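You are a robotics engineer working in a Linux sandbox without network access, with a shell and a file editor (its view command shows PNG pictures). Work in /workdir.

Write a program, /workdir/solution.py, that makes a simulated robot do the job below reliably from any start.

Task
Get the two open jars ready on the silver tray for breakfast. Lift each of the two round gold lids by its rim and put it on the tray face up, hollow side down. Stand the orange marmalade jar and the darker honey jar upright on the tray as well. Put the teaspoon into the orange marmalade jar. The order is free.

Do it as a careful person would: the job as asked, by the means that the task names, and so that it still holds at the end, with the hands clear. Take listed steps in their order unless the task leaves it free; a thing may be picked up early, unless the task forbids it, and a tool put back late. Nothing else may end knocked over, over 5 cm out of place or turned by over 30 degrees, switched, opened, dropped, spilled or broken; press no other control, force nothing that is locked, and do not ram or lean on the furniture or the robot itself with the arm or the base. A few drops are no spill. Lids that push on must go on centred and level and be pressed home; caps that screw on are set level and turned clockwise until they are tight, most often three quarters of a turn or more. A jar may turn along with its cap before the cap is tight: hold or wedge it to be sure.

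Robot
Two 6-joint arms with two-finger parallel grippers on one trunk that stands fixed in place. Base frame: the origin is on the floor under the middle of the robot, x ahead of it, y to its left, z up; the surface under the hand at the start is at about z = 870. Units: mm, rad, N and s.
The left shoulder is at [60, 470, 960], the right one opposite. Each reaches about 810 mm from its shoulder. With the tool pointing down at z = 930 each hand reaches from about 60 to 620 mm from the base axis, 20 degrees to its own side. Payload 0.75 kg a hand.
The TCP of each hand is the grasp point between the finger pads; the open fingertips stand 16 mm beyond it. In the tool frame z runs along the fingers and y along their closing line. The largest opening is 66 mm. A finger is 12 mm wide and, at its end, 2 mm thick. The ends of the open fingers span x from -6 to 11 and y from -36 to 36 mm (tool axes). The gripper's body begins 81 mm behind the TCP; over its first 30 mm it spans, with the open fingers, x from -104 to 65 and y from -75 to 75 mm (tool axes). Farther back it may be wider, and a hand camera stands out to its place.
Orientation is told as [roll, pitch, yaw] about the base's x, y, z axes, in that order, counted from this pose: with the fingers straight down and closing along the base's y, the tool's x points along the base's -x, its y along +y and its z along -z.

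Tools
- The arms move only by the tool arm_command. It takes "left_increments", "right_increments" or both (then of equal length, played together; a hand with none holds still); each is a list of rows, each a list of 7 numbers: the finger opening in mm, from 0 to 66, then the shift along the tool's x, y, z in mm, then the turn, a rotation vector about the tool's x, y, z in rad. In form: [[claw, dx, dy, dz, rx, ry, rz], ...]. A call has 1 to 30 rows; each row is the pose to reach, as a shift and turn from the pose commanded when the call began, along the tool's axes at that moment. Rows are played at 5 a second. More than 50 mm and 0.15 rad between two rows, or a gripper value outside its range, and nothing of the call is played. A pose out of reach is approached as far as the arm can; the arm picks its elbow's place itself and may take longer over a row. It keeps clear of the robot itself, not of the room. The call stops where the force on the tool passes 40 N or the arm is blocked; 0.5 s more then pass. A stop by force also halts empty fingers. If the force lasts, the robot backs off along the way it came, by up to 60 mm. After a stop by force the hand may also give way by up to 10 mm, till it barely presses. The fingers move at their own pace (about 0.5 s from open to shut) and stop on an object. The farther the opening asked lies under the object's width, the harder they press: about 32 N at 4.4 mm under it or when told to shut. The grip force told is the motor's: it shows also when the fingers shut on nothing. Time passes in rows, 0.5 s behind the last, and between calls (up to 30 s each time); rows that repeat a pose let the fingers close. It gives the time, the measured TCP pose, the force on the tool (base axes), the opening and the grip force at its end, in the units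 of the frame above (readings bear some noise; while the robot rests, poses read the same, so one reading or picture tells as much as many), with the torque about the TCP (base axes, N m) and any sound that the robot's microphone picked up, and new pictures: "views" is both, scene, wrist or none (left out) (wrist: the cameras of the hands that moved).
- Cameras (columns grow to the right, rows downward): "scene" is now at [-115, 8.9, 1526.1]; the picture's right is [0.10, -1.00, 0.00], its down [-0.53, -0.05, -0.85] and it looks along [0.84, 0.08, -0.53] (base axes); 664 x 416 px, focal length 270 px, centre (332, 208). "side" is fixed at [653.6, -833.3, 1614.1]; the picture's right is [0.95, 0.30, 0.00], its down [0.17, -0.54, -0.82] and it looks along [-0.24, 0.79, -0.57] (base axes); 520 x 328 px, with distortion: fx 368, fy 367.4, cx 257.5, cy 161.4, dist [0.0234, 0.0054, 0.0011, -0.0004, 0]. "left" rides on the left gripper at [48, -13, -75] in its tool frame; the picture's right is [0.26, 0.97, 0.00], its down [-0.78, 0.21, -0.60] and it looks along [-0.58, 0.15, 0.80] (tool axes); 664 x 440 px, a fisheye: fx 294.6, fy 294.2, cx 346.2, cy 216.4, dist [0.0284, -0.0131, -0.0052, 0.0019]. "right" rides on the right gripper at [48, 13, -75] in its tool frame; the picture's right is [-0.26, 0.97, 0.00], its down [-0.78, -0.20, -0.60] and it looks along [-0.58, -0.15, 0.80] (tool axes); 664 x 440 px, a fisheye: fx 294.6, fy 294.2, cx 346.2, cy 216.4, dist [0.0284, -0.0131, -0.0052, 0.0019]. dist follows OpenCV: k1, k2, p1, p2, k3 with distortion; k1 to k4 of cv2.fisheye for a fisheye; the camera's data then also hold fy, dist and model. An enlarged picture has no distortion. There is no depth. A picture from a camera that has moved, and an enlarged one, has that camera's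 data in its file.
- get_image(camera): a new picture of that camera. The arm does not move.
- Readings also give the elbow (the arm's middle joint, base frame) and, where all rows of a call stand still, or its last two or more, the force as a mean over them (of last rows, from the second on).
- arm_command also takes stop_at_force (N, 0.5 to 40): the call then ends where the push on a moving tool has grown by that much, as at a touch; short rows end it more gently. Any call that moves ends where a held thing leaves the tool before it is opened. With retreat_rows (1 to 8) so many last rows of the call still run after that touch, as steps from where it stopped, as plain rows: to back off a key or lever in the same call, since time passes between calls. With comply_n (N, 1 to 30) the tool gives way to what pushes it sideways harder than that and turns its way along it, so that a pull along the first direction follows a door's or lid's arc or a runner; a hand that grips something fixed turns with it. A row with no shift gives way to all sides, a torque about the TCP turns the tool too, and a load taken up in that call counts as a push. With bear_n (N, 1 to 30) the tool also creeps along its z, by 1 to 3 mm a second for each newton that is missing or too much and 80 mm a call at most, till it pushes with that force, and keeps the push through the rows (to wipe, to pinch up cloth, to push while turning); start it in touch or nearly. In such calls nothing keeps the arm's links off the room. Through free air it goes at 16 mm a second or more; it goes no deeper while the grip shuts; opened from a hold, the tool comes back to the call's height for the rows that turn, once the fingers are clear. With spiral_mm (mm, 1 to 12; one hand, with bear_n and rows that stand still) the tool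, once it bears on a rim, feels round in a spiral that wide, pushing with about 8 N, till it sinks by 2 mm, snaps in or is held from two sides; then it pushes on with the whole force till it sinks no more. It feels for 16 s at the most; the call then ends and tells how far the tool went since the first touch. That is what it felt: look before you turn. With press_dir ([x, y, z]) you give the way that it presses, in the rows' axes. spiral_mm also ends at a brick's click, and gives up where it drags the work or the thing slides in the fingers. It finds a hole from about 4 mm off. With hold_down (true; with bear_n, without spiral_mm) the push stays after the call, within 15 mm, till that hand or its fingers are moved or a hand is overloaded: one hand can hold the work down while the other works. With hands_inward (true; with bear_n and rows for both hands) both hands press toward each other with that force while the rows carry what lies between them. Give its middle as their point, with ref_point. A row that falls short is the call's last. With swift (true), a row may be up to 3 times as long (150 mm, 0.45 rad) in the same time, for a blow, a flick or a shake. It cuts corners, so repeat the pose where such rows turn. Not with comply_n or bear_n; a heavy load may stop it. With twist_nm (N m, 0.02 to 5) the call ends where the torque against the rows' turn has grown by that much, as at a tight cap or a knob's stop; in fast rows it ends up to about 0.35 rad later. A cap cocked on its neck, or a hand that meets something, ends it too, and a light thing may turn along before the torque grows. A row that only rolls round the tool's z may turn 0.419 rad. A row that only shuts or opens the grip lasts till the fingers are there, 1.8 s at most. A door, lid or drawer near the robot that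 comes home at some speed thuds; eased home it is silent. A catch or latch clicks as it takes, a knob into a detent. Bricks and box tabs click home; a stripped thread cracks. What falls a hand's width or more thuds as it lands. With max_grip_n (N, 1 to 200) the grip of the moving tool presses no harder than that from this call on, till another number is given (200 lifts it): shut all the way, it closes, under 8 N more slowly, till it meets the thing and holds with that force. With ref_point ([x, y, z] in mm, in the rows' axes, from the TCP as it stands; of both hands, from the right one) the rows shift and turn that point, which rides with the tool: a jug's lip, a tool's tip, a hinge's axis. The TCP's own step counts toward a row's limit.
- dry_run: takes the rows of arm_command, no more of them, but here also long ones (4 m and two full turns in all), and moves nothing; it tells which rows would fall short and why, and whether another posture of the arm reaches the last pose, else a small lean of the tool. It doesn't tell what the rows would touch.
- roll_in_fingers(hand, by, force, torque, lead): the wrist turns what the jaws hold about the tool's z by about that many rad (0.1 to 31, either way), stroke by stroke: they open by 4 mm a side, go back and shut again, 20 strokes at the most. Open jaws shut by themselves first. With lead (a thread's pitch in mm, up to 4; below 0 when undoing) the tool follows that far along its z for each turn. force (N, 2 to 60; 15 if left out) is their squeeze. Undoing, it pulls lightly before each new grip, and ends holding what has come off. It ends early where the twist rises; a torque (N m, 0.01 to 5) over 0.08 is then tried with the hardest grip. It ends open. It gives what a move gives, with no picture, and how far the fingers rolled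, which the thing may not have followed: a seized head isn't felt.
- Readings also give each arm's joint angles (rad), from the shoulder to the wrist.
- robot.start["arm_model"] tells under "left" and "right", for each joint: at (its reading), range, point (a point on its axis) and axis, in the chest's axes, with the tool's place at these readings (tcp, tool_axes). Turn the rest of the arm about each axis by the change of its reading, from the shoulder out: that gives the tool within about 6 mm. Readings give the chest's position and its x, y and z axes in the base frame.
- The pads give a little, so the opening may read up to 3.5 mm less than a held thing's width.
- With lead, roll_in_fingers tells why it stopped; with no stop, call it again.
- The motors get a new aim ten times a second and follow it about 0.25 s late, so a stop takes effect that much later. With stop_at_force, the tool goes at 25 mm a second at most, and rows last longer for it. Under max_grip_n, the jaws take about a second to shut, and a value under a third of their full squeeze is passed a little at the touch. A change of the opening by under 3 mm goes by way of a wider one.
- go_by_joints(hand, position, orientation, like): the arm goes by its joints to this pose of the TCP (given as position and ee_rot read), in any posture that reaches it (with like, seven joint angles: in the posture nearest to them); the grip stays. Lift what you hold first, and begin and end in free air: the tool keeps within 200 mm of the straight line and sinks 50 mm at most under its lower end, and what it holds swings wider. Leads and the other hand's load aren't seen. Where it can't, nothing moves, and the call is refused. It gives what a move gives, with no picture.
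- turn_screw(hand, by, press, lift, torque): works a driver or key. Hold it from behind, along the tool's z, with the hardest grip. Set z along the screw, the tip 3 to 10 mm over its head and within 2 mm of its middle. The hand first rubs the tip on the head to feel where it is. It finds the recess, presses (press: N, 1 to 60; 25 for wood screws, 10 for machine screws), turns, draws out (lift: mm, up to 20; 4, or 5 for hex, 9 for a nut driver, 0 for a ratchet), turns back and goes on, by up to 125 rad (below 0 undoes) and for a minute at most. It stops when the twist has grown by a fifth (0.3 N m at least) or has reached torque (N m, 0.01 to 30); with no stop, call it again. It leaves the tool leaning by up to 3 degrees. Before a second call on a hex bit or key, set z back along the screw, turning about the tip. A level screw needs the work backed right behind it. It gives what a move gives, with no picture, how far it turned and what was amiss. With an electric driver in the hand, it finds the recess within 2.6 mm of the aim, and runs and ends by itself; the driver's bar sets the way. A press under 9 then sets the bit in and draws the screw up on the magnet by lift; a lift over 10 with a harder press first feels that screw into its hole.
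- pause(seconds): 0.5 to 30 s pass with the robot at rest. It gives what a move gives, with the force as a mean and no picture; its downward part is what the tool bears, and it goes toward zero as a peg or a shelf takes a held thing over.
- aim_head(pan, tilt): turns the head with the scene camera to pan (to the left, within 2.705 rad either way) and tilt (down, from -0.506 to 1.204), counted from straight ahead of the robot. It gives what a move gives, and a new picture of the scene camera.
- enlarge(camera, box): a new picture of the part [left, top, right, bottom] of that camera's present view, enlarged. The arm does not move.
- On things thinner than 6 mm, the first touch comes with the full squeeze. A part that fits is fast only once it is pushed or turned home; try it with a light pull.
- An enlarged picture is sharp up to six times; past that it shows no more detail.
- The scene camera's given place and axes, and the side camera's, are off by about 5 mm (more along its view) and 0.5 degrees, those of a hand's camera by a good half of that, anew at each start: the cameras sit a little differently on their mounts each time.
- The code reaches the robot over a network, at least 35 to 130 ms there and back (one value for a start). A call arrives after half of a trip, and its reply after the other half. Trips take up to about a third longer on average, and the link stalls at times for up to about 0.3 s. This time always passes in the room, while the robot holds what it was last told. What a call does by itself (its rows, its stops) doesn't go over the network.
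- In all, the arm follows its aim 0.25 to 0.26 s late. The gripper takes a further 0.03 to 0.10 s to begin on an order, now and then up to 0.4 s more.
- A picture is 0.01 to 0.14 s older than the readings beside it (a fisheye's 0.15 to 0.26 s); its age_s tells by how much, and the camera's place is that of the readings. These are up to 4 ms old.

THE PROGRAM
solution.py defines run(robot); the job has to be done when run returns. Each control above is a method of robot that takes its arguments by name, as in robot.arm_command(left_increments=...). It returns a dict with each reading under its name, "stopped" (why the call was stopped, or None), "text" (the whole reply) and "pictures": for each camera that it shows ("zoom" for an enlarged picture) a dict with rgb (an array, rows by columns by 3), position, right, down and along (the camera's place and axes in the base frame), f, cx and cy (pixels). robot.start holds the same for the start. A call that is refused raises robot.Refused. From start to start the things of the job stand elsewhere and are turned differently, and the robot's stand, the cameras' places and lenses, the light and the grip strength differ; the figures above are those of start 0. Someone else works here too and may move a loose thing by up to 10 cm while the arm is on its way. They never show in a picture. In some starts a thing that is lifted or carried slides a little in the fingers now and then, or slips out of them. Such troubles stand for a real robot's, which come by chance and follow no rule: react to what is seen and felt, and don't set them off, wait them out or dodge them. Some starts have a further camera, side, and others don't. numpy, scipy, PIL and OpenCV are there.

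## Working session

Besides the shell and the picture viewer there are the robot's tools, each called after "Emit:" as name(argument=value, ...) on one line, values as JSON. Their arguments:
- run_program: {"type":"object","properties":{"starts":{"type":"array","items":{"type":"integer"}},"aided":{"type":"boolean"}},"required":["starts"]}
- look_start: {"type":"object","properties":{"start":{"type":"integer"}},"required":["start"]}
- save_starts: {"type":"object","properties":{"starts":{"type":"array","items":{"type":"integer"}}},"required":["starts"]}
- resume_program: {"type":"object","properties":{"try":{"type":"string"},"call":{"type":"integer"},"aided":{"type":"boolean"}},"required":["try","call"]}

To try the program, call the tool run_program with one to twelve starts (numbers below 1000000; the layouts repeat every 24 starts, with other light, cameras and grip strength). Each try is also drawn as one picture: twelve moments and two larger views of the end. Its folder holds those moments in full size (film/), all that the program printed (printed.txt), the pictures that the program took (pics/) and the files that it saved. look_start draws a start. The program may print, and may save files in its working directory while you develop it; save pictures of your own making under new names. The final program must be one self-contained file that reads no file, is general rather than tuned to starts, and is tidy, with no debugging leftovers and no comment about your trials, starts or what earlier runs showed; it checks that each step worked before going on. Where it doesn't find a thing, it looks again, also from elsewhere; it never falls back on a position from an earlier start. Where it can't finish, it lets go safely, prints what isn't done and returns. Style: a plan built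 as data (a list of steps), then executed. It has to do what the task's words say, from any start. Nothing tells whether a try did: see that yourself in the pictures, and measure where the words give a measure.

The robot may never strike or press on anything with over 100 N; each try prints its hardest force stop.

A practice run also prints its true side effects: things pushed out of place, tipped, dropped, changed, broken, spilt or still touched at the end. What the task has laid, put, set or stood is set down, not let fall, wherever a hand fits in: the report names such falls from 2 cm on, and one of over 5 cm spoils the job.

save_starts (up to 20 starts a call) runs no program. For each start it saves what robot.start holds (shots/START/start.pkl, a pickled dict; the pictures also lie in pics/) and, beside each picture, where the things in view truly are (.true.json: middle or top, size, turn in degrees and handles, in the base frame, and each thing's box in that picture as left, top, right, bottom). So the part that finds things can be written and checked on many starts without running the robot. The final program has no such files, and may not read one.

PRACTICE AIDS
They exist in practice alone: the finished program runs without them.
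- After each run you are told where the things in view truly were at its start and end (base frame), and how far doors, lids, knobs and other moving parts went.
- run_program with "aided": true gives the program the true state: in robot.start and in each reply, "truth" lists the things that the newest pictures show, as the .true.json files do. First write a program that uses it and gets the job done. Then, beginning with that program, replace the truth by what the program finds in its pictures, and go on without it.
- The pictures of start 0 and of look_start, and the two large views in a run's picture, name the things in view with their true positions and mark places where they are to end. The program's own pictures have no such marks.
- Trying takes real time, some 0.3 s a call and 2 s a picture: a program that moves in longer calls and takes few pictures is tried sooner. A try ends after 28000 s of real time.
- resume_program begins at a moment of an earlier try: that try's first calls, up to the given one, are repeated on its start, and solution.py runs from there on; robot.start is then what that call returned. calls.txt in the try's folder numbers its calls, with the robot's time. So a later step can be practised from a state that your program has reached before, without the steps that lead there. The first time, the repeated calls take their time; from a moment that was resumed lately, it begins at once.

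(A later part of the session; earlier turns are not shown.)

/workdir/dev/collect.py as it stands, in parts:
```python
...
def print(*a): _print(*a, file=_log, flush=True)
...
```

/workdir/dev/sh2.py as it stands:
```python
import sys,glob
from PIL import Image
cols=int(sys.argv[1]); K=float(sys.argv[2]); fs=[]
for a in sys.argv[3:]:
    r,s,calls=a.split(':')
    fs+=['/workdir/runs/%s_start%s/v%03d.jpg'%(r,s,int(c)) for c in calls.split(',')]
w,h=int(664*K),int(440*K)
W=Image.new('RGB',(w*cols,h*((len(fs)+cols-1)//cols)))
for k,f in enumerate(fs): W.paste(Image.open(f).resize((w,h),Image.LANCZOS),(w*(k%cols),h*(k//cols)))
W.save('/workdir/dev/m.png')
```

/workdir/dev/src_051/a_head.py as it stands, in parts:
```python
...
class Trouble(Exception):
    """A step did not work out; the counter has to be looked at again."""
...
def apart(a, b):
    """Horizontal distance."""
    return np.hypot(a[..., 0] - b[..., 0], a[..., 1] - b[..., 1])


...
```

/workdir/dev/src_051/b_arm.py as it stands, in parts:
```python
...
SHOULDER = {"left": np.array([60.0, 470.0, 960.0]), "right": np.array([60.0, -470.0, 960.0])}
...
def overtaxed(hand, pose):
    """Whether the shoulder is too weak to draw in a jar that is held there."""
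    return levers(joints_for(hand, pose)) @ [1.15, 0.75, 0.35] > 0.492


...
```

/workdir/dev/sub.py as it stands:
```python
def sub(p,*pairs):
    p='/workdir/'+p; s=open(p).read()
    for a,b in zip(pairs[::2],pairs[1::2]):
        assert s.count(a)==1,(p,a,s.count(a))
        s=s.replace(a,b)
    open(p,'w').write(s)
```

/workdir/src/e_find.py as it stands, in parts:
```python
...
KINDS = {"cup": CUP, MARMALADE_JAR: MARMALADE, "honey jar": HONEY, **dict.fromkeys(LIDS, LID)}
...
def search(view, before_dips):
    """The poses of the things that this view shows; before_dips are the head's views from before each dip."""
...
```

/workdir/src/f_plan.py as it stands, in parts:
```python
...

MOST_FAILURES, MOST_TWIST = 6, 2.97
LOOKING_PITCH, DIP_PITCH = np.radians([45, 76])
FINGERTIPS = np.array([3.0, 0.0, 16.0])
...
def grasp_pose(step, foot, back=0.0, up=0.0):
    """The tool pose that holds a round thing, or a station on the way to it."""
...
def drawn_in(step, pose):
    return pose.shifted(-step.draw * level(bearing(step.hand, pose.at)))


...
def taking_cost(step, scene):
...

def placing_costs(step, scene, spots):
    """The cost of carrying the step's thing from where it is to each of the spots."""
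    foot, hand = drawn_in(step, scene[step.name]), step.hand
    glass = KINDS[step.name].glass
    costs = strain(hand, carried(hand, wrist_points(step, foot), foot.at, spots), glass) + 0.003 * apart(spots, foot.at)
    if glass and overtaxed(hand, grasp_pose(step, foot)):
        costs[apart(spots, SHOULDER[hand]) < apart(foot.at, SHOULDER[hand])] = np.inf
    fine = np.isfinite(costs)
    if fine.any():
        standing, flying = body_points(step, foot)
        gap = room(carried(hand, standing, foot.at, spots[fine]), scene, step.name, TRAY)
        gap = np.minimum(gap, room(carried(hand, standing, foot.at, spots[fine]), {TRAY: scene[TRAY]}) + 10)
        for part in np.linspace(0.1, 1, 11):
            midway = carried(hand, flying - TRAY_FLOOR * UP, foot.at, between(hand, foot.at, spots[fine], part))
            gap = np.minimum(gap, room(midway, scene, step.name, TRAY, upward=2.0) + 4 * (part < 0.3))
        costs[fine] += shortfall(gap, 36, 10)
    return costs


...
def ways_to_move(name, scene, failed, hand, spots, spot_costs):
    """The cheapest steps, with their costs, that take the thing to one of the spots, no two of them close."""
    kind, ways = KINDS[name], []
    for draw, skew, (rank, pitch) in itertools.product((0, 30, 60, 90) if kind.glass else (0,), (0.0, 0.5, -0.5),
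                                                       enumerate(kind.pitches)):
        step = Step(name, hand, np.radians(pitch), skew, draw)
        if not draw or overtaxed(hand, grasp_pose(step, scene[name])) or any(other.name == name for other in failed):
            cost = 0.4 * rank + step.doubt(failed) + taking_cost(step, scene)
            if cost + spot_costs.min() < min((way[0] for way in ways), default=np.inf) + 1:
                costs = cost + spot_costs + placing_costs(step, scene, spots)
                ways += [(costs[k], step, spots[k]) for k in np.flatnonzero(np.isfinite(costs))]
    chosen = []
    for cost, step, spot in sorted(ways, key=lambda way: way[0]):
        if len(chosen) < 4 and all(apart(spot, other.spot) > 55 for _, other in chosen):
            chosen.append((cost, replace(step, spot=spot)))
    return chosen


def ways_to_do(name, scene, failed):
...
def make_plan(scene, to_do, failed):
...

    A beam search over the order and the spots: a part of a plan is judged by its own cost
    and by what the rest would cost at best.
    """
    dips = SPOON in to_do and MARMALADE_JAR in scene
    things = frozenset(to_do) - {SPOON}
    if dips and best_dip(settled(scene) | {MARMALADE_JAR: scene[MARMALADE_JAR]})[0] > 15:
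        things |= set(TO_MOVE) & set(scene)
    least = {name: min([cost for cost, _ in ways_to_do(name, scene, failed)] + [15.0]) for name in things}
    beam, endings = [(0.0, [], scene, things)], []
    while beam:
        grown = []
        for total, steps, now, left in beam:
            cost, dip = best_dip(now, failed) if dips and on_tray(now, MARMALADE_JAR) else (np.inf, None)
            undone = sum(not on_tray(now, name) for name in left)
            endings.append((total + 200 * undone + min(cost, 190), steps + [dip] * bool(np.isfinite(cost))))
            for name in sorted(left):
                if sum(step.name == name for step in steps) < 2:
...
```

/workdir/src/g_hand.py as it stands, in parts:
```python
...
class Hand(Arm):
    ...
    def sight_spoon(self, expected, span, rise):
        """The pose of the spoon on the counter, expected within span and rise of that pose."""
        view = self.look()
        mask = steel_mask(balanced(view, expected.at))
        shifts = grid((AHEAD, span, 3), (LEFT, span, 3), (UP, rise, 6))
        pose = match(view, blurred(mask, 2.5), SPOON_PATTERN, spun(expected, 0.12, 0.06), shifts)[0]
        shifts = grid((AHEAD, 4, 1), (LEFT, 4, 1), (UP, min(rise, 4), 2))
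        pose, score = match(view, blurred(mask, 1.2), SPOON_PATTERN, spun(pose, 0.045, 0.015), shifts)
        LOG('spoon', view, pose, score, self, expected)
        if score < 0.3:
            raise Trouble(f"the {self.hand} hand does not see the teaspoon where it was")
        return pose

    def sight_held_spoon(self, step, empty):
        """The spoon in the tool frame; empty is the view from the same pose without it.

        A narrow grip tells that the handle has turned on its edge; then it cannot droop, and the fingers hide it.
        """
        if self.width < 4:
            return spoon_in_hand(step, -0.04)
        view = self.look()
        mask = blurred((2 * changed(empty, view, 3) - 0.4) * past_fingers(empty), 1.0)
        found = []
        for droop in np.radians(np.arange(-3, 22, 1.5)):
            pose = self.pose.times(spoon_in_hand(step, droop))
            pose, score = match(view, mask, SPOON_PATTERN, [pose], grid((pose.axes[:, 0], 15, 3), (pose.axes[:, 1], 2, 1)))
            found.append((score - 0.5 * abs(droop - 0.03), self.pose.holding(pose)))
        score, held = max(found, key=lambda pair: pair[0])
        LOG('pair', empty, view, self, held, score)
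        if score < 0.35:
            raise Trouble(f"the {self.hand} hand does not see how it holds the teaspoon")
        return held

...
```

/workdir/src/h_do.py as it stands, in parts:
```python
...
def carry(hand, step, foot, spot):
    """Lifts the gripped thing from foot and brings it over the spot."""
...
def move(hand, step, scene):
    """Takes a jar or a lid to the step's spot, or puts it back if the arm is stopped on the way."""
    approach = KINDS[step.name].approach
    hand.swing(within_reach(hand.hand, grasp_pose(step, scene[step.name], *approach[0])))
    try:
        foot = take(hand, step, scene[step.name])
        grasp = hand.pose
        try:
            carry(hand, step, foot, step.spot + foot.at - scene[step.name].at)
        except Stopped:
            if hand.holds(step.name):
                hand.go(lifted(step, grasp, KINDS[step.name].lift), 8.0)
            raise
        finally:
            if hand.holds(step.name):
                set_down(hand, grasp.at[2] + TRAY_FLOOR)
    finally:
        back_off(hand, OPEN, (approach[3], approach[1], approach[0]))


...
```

```bash
cd /workdir && awk '$1>=148 && $1<=240' runs/053_start119/log.txt | grep -v ' scene ' | cut -c1-215; echo; awk '$1>=165' runs/053_start125/log.txt | grep -v ' scene ' | cut -c1-215; tail -22 runs/053_start125/joints.txt | cut -c1-150
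```

```text
148   272 STEP teaspoon left 0 0.0 0.0 -51
151   287  sight marmalade jar sup 0.68 vis 1.00 cov 0.89 at [565.8 -47.1 881.5] moved [ 8.   6.8 11.5] tilt [-0.1 -4.7] mount 1.00 true [551.0, -57.0] foot [874.0, 977.0] tilt 0 yaw 57.0
153   289  sight marmalade jar sup 0.67 vis 1.00 cov 0.88 at [562.9 -47.4 881.3] moved [-2.9 -0.4 -0.2] tilt [-0.1 -5.4] mount 1.00 true [551.0, -57.0] foot [874.0, 977.0] tilt 0 yaw 57.0
159   300  spoon 0.62 [333. 107. 880.] moved [ -6. -10.  10.] yaw -156.0 true [338.0, 113.0] foot [870.0, 884.0] tilt 0 yaw -152.0
160   302 MOVED teaspoon [338.0, 113.0, 877.0] -> [410.0, 138.0, 877.0] yaw -152.0 -> -150.0 tilt 0
161   302  spoon 0.33 [346. 101. 884.] moved [13. -6.  4.] yaw -151.7 true [413.0, 139.0] foot [870.0, 884.0] tilt 0 yaw -150.0
171   315   touch [  0.4  -3.5  -7.6 -13.1 -15.7 -18.8 -22.6 -26.2 -26.3 -26.4]
173   318 MOVED teaspoon [413.0, 139.0, 877.0] -> [406.0, 139.0, 878.0] yaw -150.0 -> -147.0 tilt 1
173   318   spoon gripped err [  1.3   0.1 -11.8] deg [ 0.  -0.8 -0. ] w 3.4 F [-5.4  0.1  0.2] q [-0.81, 0.5, 1.44, -0.0, 1.19, 1.84]
174   320   look spoon lifted true [406.0, 139.0] foot [899.0, 916.0] tilt 1 yaw -147.0
177   330   dip err [  0.8   0.7 -18.4] deg [-0.   1.3  0.2] w 3.4 F [18.4 -0.   4.1] q [-0.79, 0.8, 0.73, -0.0, 0.31, 2.97]
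177   330   look dip true [606.0, -68.0] foot [1019.0, 1159.0] tilt 73 yaw 175.0
178   331   dip err [-1.2  0.9 -0.4] deg [0.1 0.2 0.3] w 3.4 F [ 1.2  0.6 -8.3] q [-0.79, 0.79, 0.7, -0.01, 0.33, 2.97]
178   331   look dip true [605.0, -67.0] foot [1036.0, 1177.0] tilt 74 yaw 176.0
179   331   below 0.12 area 754
186   348   touch [-0.1 -3.2 -7.5 -8.4 -8.4]
191   355   look spoon left true [407.0, 139.0] foot [870.0, 884.0] tilt 0 yaw -147.0
191   355 TROUBLE the marmalade jar is not under the teaspoon
197   367 STEP teaspoon left 0 0.0 0.0 -51
200   381  sight marmalade jar sup 0.76 vis 1.00 cov 0.89 at [566.  -47.3 882. ] moved [ 8.1  6.5 12. ] tilt [-0.2 -4.8] mount 1.00 true [551.0, -57.0] foot [874.0, 977.0] tilt 0 yaw 57.0
202   383  sight marmalade jar sup 0.68 vis 1.00 cov 0.87 at [563.3 -47.4 880.9] moved [-2.7 -0.1 -1.1] tilt [-0.3 -5.6] mount 1.00 true [551.0, -57.0] foot [874.0, 977.0] tilt 0 yaw 57.0
208   395  spoon 0.67 [403.5 133.  872. ] moved [ -5. -11.   2.] yaw -151.0 true [407.0, 139.0] foot [870.0, 884.0] tilt 0 yaw -147.0
210   397  spoon 0.74 [403.5 134.  872. ] moved [0. 1. 0.] yaw -151.0 true [407.0, 139.0] foot [870.0, 884.0] tilt 0 yaw -147.0
217   406   touch [  0.1  -3.1  -7.9 -11.  -14.4 -14.5 -14.6]
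219   409   spoon gripped err [1.3 0.2 0.1] deg [ 0.  -0.7 -0.1] w 8.3 F [-10.   -0.5  -1. ] q [-0.68, 0.56, 1.33, -0.0, 1.24, 1.96]
220   411   look spoon lifted true [407.0, 137.0] foot [899.0, 916.0] tilt 4 yaw -147.0
223   419   pair 0.86 tilt 73 [ 3.  1. 16.] true [578.0, -63.0] foot [1008.0, 1149.0] tilt 74 yaw 174.0
224   421   dip err [0.6 0.5 0.1] deg [-0.1  0.2 -0.1] w 8.3 F [34.4 -0.5  4.6] q [-0.78, 0.77, 0.73, 0.0, 0.32, 2.97]
224   421   look dip true [580.0, -62.0] foot [978.0, 1118.0] tilt 74 yaw 174.0
225   421   below 0.85 area 726
226   423   dip err [ 0.4  0.5 -1.4] deg [ 0.   0.1 -0. ] w 8.3 F [20.7 -0.7 -1.3] q [-0.79, 0.72, 0.93, 0.0, 0.16, 2.97]
226   423   look dip true [570.0, -60.0] foot [943.0, 1084.0] tilt 74 yaw 173.0
227   426 MOVED orange marmalade jar [551.0, -57.0, 925.0] -> [555.0, -58.0, 925.0] yaw 57.0 -> 56.0 tilt 0
227   426   dip err [ 0.  -2.5  1.5] deg [-0.1  0.  -0. ] w 8.3 F [3.1 0.2 5.1] q [-0.8, 0.75, 1.1, -0.0, -0.04, 2.97]
227   426   look dip true [561.0, -60.0] foot [877.0, 1018.0] tilt 74 yaw 173.0
231   433   look spoon left true [560.0, -60.0] foot [873.0, 1014.0] tilt 75 yaw 173.0

171   318   touch [  0.8  -2.5  -9.2 -13.5 -16.2 -16.3 -16.3]
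173   320   spoon gripped err [ 0.5 -0.2 -2.1] deg [-0.3 -0.7 -0.4] w 8.2 F [18.6 -1.3  4.2] q [1.09, 0.7, 1.09, 0.01, 1.34, 0.11]
174   322   look spoon lifted true [337.0, 30.0] foot [900.0, 917.0] tilt 4 yaw 53.0
178   334   pair 0.85 tilt 73 [ 3. -1. 16.] true [511.0, -49.0] foot [1012.0, 1151.0] tilt 73 yaw -121.0
179   336   dip err [ 0.3  0.3 -0.3] deg [ 0.1  0.  -0.1] w 8.2 F [ 2.4 -0.1  5.2] q [0.78, 0.27, 1.57, 0.0, -0.02, 2.97]
179   336   look dip true [512.0, -51.0] foot [983.0, 1123.0] tilt 73 yaw -121.0
180   336   below 0.87 area 1166
181   338   dip err [ 0.2 -1.2 -0.4] deg [-1.7  0.   0.5] w 8.2 F [3.2 3.3 5.7] q [0.76, 0.28, 1.67, -0.0, -0.13, 2.94]
181   338   look dip true [514.0, -65.0] foot [950.0, 1090.0] tilt 73 yaw -116.0
182   341   dip err [-0.5  0.3  0. ] deg [ 0. -0.  0.] w 8.2 F [ 3.3 -0.2  5.6] q [0.76, 0.37, 1.79, -0.0, -0.34, 2.97]
182   341   look dip true [512.0, -72.0] foot [881.0, 1021.0] tilt 73 yaw -121.0
185   347 STOPPED stopped in row 6 (right hand): the arm was blocked; the commanded pose is now the measured one
185   347 TROUBLE the right arm was stopped: stopped in row 6 (right hand): the arm was blocked; the commanded pose is now the measured one
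160 r n40 q  1089   542   725     1  1872   187 | lag    -2     7    13     1    -7     4 | z 1075.7 F [ 1.6 -0.2  3.6]
161 r n 8 q  1088   618   932    -5  1588   191 | lag    -1     7     0    -5     1     4 | z 976.2 F [3.2 1.1 6.3]
163 r n 5 q  1081   679  1005     1  1451   106 | lag     1     3     9     1    -7     3 | z 922.0 F [3.  0.7 5.4]
165 r n 5 q  1086   695  1040     0  1406   105 | lag    -2    11    -9     0    10    -1 | z 902.8 F [ 3.8 -0.6  5.6]
166 r n 3 q  1087   695  1051     3  1393   104 | lag     0    28    -6     3     8    -1 | z 899.5 F [13.7 -0.   3.3]
167 r n 4 q  1085   699  1067     0  1376   108 | lag     2     9     2     0     1    -2 | z 892.8 F [-3.8  0.9  2.2]
168 r n 3 q  1087   704  1074     2  1367   108 | lag    -2    10     1     2     3     1 | z 888.5 F [-12.1  -1.7   1.4]
169 r n 2 q  1086   702  1085     3  1352   110 | lag     4    27     6     3    -1     1 | z 885.8 F [15.2  1.4  2. ]
170 r n 3 q  1087   703  1084     3  1353   111 | lag     0     3     5     3    10     1 | z 885.7 F [-0.5  0.9 11.1]
171 r n 4 q  1087   697  1094     4  1341   114 | lag     0    -7     1     4     9     4 | z 885.7 F [ 8.2  0.9 18.1]
172 r n 2 q  1087   697  1093     7  1345   113 | lag     0    28     5     2     3    -1 | z 886.0 F [-12.2  -0.8  -4.9]
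173 r n 4 q  1087   697  1094     7  1339   113 | lag     0    28     6     3    -2    -1 | z 885.9 F [18.6 -1.3  4.2]
174 r n 7 q  1086   675  1027     1  1435   109 | lag     3    44    17     1    -7     2 | z 917.3 F [ 4.   0.3 -6.6]
175 r n11 q  1069   538   727     8  1877    86 | lag     2     3    14     8    -2    -4 | z 1077.1 F [-24.8   0.1 -12.9]
177 r n40 q   775   249  1501    -1    65  2971 | lag     2    44     1    -1     5     0 | z 1134.1 F [18.7 -0.   1.5]
179 r n 6 q   775   270  1567     2   -21  2973 | lag     4     7     0     2     8     2 | z 1105.8 F [ 2.4 -0.1  5.2]
181 r n 7 q   763   279  1672    -4  -135  2938 | lag    -1     6     0    -4     7   -34 | z 1072.4 F [3.2 3.3 5.7]
182 r n12 q   761   366  1794     0  -345  2971 | lag     3     4     3     0     6    -1 | z 1003.8 F [ 3.3 -0.2  5.6]
183 r n 4 q   759   365  1796    -5  -346  2968 | lag     2     4     5    -5     5    -3 | z 1003.2 F [1.  1.3 5.4]
184 r n12 q   759   276  1727    -4  -191  2957 | lag     0    40    16     1    -5   -11 | z 1058.7 F [ 0.4  1.9 -8.8]
185 r n 8 q   754   201  1626     1   -28  2825 | lag    -6    56   148     6  -166  -146 | z 1120.5 F [0.6 0.7 4.5]
187 r n37 q  -471  -269  1526    48  1883    -3 | lag    32    32     8    48   -11    -2 | z 1157.8 F [ 2.9  0.6 -5. ]
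```

```bash
cd /workdir && python dev/sh2.py 3 0.7 053:119:153,179,191,202,223,225
```

```text
(no output)
```

View /workdir/dev/m.png

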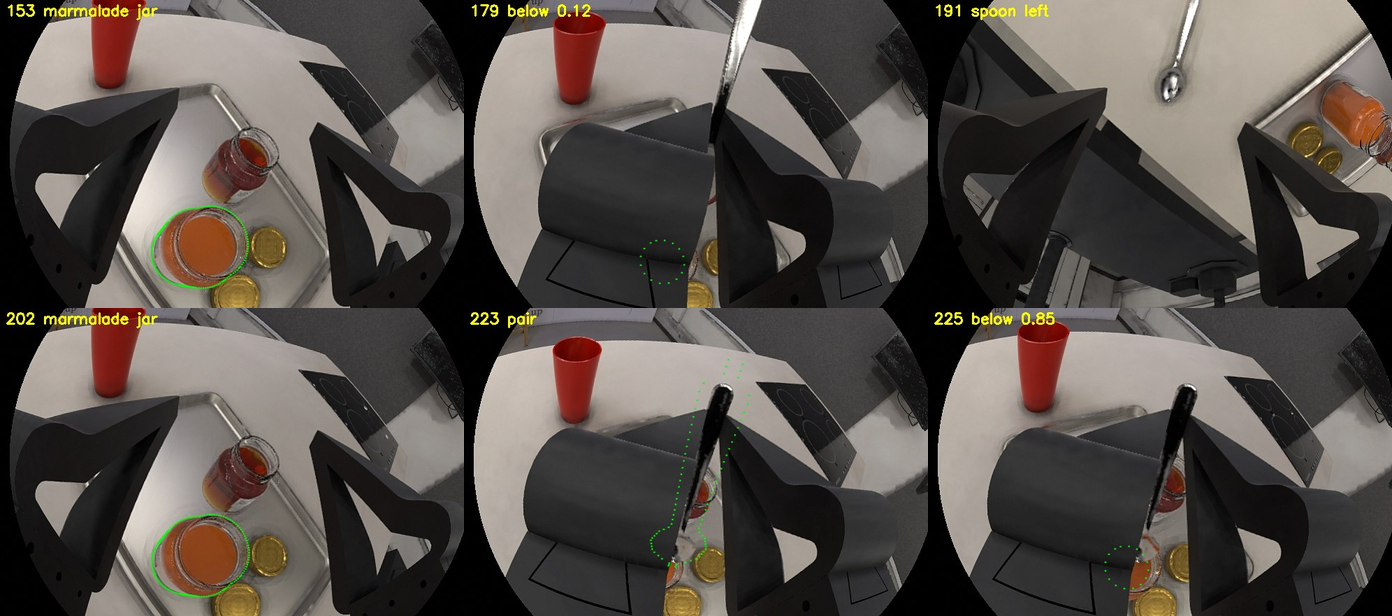

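```bash
cd /workdir && cat > dev/spoonstat.py <<'E'
import glob,re,os,numpy as np
X=[]
for r in sorted(glob.glob('/workdir/runs/04[4-9]_start*')+glob.glob('/workdir/runs/0[5-9]*_start*')):
    if not os.path.exists(r+'/log.txt'): continue
    for t in open(r+'/log.txt').read().split('STEP ')[1:]:
        if not t.startswith('teaspoon'): continue
        t=t.split(' scene ')[0]
        s=re.findall(r'(\d+) +\d+  spoon (-?[\d.]+) \[(.*?)\] moved \[(.*?)\]',t)
        if not s: continue
        tr=re.findall(r'TROUBLE (.*)',t); g=re.search(r'gripped err .*? w ([\d.]+)',t)
        X.append((min(float(x[1]) for x in s),r[14:].replace('_start',':'),[(x[0],x[1],' '.join(x[3].split())) for x in s],'MOVED' if 'MOVED teaspoon' in t.split('touch')[0] else '',g[1] if g else '',tr[0][4:40] if tr else ''))
X.sort(key=lambda x:x[0]); print(len(X),np.percentile([x[0] for x in X],[25,50,75]))
for x in X[:42]: print(*x[1:])
E
python dev/spoonstat.py
```

```text
92 [0.6675 0.71   0.76  ]
051:111 [('167', '0.78', '-2. -2. 0.'), ('169', '0.00', '-13. -13. -10.')]   left hand does not see the teaspoon 
052:115 [('143', '0.78', '-1. -6. 4.'), ('145', '0.00', '8. 8. -10.')] MOVED  left hand does not see the teaspoon 
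052:117 [('141', '0.78', '0. -1. 2.'), ('143', '0.00', '-13. -7. -10.')] MOVED  left hand does not see the teaspoon 
053:122 [('164', '0.79', '5. -21. -10.'), ('166', '0.00', '-7. 3. -10.')] MOVED  right hand does not see the teaspoon
053:125 [('140', '0.80', '6. 11. 6.'), ('142', '0.01', '-8. -4. 2.')] MOVED  right hand does not see the teaspoon
048:76 [('139', '0.71', '-10. -6. 0.'), ('141', '0.02', '-11. -7. -8.')] MOVED  left hand does not see the teaspoon 
050:99 [('177', '0.78', '10. -8. -10.'), ('179', '0.02', '-6. 5. -2.')] MOVED  right hand does not see the teaspoon
053:124 [('144', '0.64', '0. -3. 2.'), ('146', '0.02', '-13. 10. -10.')] MOVED  left hand does not see the teaspoon 
050:105 [('141', '0.80', '1. -3. -4.'), ('143', '0.08', '-13. 13. -2.')] MOVED  left hand does not see the teaspoon 
048:91 [('148', '0.77', '8. -4. -2.'), ('150', '0.18', '-6. -8. -10.')] MOVED  left hand does not see the teaspoon 
045:72 [('149', '0.75', '7. 1. -8.'), ('151', '0.20', '13. -13. 4.')] MOVED  left hand does not see the teaspoon 
048:85 [('177', '0.81', '-17. -11. 2.'), ('179', '0.21', '-6. 13. -10.')] MOVED  left hand does not see the teaspoon 
053:119 [('159', '0.62', '-6. -10. 10.'), ('161', '0.33', '13. -6. 4.')] MOVED 3.4 marmalade jar is not under the teasp
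053:124 [('166', '0.56', '-12. -9. -16.'), ('168', '0.59', '-3. 4. 4.')]  6.8 
050:100 [('163', '0.58', '-17. -14. 2.'), ('165', '0.71', '1. 3. 0.')]  8.1 
050:95 [('139', '0.59', '-5. -10. 2.'), ('141', '0.68', '0. 0. 0.')]  7.9 
052:95 [('139', '0.61', '-6. -10. -4.'), ('141', '0.67', '1. 1. 4.')]  8.1 
052:119 [('188', '0.62', '-7. -9. 10.'), ('190', '0.71', '2. 0. -8.')]  8.0 
052:119 [('143', '0.63', '-6. -10. 10.'), ('145', '0.73', '-3. -2. -10.')]  8.5 marmalade jar is not under the teasp
050:96 [('156', '0.76', '3. 22. -4.'), ('158', '0.64', '-2. -8. -4.')]  8.1 
051:100 [('140', '0.64', '-17. -14. 2.'), ('142', '0.69', '1. 4. 0.')]  8.1 left arm was stopped: stopped in row
048:90 [('183', '0.65', '-4. -1. 4.'), ('185', '0.74', '1. -2. -4.')]  7.7 
048:76 [('163', '0.72', '-10. -5. 2.'), ('165', '0.66', '1. 4. 4.')]  7.2 
045:78 [('164', '0.67', '4. 6. -4.'), ('166', '0.75', '-2. -1. -2.')]  8.1 
048:88 [('189', '0.74', '-10. 13. -10.'), ('191', '0.67', '-4. -12. -2.')]  8.0 
052:114 [('145', '0.67', '8. 6. 6.'), ('147', '0.75', '2. -1. -6.')]  8.3 
053:119 [('208', '0.67', '-5. -11. 2.'), ('210', '0.74', '0. 1. 0.')]  8.3 
053:123 [('388', '0.76', '27. -19. -12.'), ('390', '0.67', '-7. 10. -2.')]  7.6 
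053:127 [('143', '0.75', '7. -4. 6.'), ('145', '0.67', '-2. -1. 0.')]  8.2 
051:96 [('151', '0.76', '3. 22. -4.'), ('153', '0.68', '-2. -7. -4.')]  8.3 
051:106 [('133', '0.69', '1. 12. -2.'), ('135', '0.82', '6. 0. -2.')]  8.3 
052:99 [('175', '0.79', '14. -6. -14.'), ('177', '0.69', '-7. 10. 2.')]  7.5 
053:126 [('166', '0.69', '1. -2. -6.'), ('168', '0.75', '-1. 0. 0.')]  7.5 
053:130 [('135', '0.69', '5. 16. 0.'), ('137', '0.85', '6. 0. -4.')]  7.9 
044:66 [('14', '0.70', '4. 5. 4.'), ('16', '0.77', '-2. -3. -2.')]  8.1 
045:72 [('170', '0.76', '11. 2. -10.'), ('172', '0.70', '-1. -9. -2.')]  7.5 
045:83 [('143', '0.82', '14. -15. -2.'), ('145', '0.70', '-1. 2. 2.')]  8.1 
046:76 [('13', '0.70', '-10. -6. 0.'), ('15', '0.71', '2. 4. 2.')]  7.6 left arm was stopped: stopped in row
047:76 [('137', '0.70', '-10. -6. 2.'), ('139', '0.74', '1. 3. 0.')]  8.2 
050:102 [('169', '0.70', '4. 13. -2.'), ('171', '0.72', '-4. -1. -4.')]  8.2 
051:108 [('150', '0.80', '-20. 6. 6.'), ('152', '0.70', '2. -3. -2.')]  8.4 
045:73 [('155', '0.71', '11. -1. -4.'), ('157', '0.76', '-1. -1. 0.')]  8.2 
```

```bash
cd /workdir && cat > dev/narrow.py <<'E'
import glob,re,os,numpy as np
n=0
for r in sorted(glob.glob('/workdir/runs/0[3-9]*_start*')):
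    if not os.path.exists(r+'/log.txt'): continue
    for t in open(r+'/log.txt').read().split('STEP ')[1:]:
        if not t.startswith('teaspoon'): continue
        h=t.split('\n')[0]; t=t.split(' scene ')[0]
        w=[float(x) for x in re.findall(r'(?:gripped|dip) err .*? w ([\d.]+)',t)]
        n+=bool(w)
        if w and min(w)<5.5:
            tr=re.findall(r'TROUBLE (.*)',t)
            print(r[14:].replace('_start',':'),h[9:],w,re.findall(r'below ([\d.]+)',t),'MOVED' if 'MOVED teaspoon' in t.split('touch')[0] else '',tr[0][4:70] if tr else '',re.findall(r'spoon left (.*)',t))
print(n)
E
python dev/narrow.py
```

```text
039:69 left -8 0.0 0.0 None [1.6] []  teaspoon is not in the left hand ['-8 0.0 0.0 None', 'true [300.0, -15.0] foot [867.0, 888.0] tilt 13 yaw 131.0']
039:69 left -8 0.0 0.0 None [1.7] []  teaspoon is not in the left hand ['-8 0.0 0.0 None', 'true [314.0, -8.0] foot [867.0, 888.0] tilt 13 yaw 117.0']
039:69 left -8 0.0 0.0 None [1.2] []  teaspoon is not in the left hand ['-8 0.0 0.0 None', 'true [338.0, -3.0] foot [866.0, 889.0] tilt 18 yaw 118.0']
039:69 left -8 0.0 0.0 None [1.4] []  teaspoon is not in the left hand ['-8 0.0 0.0 None', 'true [325.0, -15.0] foot [870.0, 884.0] tilt 0 yaw 131.0']
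040:69 left -8 0.0 0.0 None [0.1] []  teaspoon is not in the left hand ['-8 0.0 0.0 None', 'true [326.0, 1.0] foot [867.0, 888.0] tilt 13 yaw 107.0']
040:69 left -8 0.0 0.0 None [1.7, 1.7, 1.7, 1.7] ['0.48']   ['-8 0.0 0.0 None', 'true [615.0, 110.0] foot [873.0, 1012.0] tilt 102 yaw 112.0']
041:69 left -8 0.0 0.0 None [7.8, 7.7, 1.8, 1.8] ['0.82']   ['-8 0.0 0.0 None', 'true [623.0, 97.0] foot [874.0, 1014.0] tilt 89 yaw 143.0']
053:119 left 0 0.0 0.0 -51 [3.4, 3.4, 3.4] ['0.12'] MOVED marmalade jar is not under the teaspoon ['0 0.0 0.0 -51', 'true [407.0, 139.0] foot [870.0, 884.0] tilt 0 yaw -147.0']
124
```

```bash
cd /workdir && cp -r src dev/src_053 && python - <<'E'
exec(open('dev/sub.py').read())
sub('src/f_plan.py',
'''    least = {name: min([cost for cost, _ in ways_to_do(name, scene, failed)] + [15.0]) for name in things}
''','''    least = {name: min([cost for cost, _ in ways_to_do(name, scene, failed)] + [15.0]) * (name in to_do) for name in things}
''',
'''MOST_FAILURES, MOST_TWIST = 6, 2.97
''','''MOST_FAILURES, MOST_TWIST, DRAWS = 6, 2.97, (0, 30, 60, 90)
''',
'''    for draw, skew, (rank, pitch) in itertools.product((0, 30, 60, 90) if kind.glass else (0,), (0.0, 0.5, -0.5),
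                                                       enumerate(kind.pitches)):
''','''    for draw, skew, (rank, pitch) in itertools.product(DRAWS if kind.glass else (0,), (0.0, 0.5, -0.5), enumerate(kind.pitches)):
''',
'''def placing_costs(step, scene, spots):''','''def with_enough_draw(step, scene, foot):
    """The step with a longer draw, if the jar turns out to stand at foot, too far off to be carried inward."""
    shoulder = SHOULDER[step.hand]
    if KINDS[step.name].glass and apart(step.spot, shoulder) < apart(scene[step.name].at, shoulder) - step.draw - 20:
        for longer in (replace(step, draw=draw) for draw in DRAWS if draw >= step.draw):
            if not overtaxed(step.hand, grasp_pose(step, drawn_in(longer, foot))) and np.isfinite(taking_cost(longer, scene)):
                return longer
    return step


def placing_costs(step, scene, spots):''')
sub('src/h_do.py',
'''            carry(hand, step, foot, step.spot + foot.at - scene[step.name].at)
''','''            carry(hand, with_enough_draw(step, scene, foot), foot, step.spot + foot.at - scene[step.name].at)
''')
sub('src/g_hand.py',
'''        if score < 0.3:
            raise Trouble(f"the {self.hand} hand does not see the teaspoon where it was")''','''        if score < (0.4 if span < 18 else 0.3):
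            raise Trouble(f"the {self.hand} hand does not see the teaspoon where it was")''',
'''        if self.width < 4:''','''        if self.width < 2.6:''')
E
sh dev/build.sh; cat dev/ev6.py | head -40
```

```text
exec(open('dev/common.py').read()); exec(open('dev/lay.py').read())
def scene_of(s):
    T={**layout(s+24),**layout(s)} if s<16 else layout(s)
    P=lambda t:upright([*t['centre'][:2],TABLE],np.radians(t['yaw']))
    sc={TRAY:P(T['baking tray']),SPOON:P(T['teaspoon']),MARMALADE_JAR:P(T['orange marmalade jar']),'honey jar':P(T['honey jar']),'first lid':P(T['lid1']),'second lid':P(T['lid0'])}
    sc['cup']=upright([850,sc[TRAY].at[1]+55,TABLE]); return sc
def picture(sc,plan,s):
    im=np.full((300,480,3),255,np.uint8); y0=sc[TRAY].at[1]; px=lambda p:(int(240-(p[1]-y0)/3),int(310-p[0]/3))
    cv2.polylines(im,[np.array([px(sc[TRAY].place([a*195,b*135,0])) for a,b in((1,1),(1,-1),(-1,-1),(-1,1))])],True,(0,0,0))
    col={MARMALADE_JAR:(255,128,0),'honey jar':(120,0,0),'cup':(255,0,0)}
    for n in KINDS:
        if n in sc: cv2.circle(im,px(sc[n].at),int(KINDS[n].shape.radius/3),col.get(n,(190,170,0)),1)
    cv2.line(im,px(sc[SPOON].place([-70,0,0])),px(sc[SPOON].place([70,0,0])),(0,0,0)); cv2.circle(im,px(sc[SPOON].place([45,0,0])),5,(0,0,0))
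    for k,st in enumerate(plan):
        if st.spot is not None: cv2.circle(im,px(st.spot),int(KINDS[st.name].shape.radius/3),col.get(st.name,(190,170,0)),-1)
    for k,st in enumerate(plan):
        p=st.spot if st.spot is not None else sc[SPOON].at
        cv2.putText(im,'%d%s%d%s%s'%(k,st.hand[0].upper(),round(np.degrees(st.pitch)),'*' if st.skew else '','d' if st.draw else ''),(px(p)[0]-18,px(p)[1]-12),0,.4,(0,0,255),1)
    im=im[20:240,80:400].copy(); cv2.putText(im,str(s),(5,20),0,.6,(0,0,0),2); return im
def costs_of(sc,plan):
    now=dict(sc); cs=[]
    for st in plan:
        if st.spot is None: cs.append('dip %.1f %s p%d g%d'%(best_dip(now)[0],st.hand[0],np.degrees(st.pitch),st.pinch)); continue
        cs.append('%s %.1f+%.1f m%d'%(st.name[:3],taking_cost(st,now),placing_costs(st,now,st.spot[None])[0],tray_margin(now[TRAY],st.spot)-KINDS[st.name].shape.radius)); now[st.name]=upright(st.spot)
    return ' | '.join(cs)
if __name__=='__main__':
  ims=[]
  for s in [int(a) for a in sys.argv[1:]] or range(24):
    sc=scene_of(s); t0=time.time(); plan=make_plan(sc,(*TO_MOVE,SPOON),[])
    print(s,'%.1fs'%(time.time()-t0),len(plan),costs_of(sc,plan)); ims.append(picture(sc,plan,s))
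  sheet(ims,4)
```

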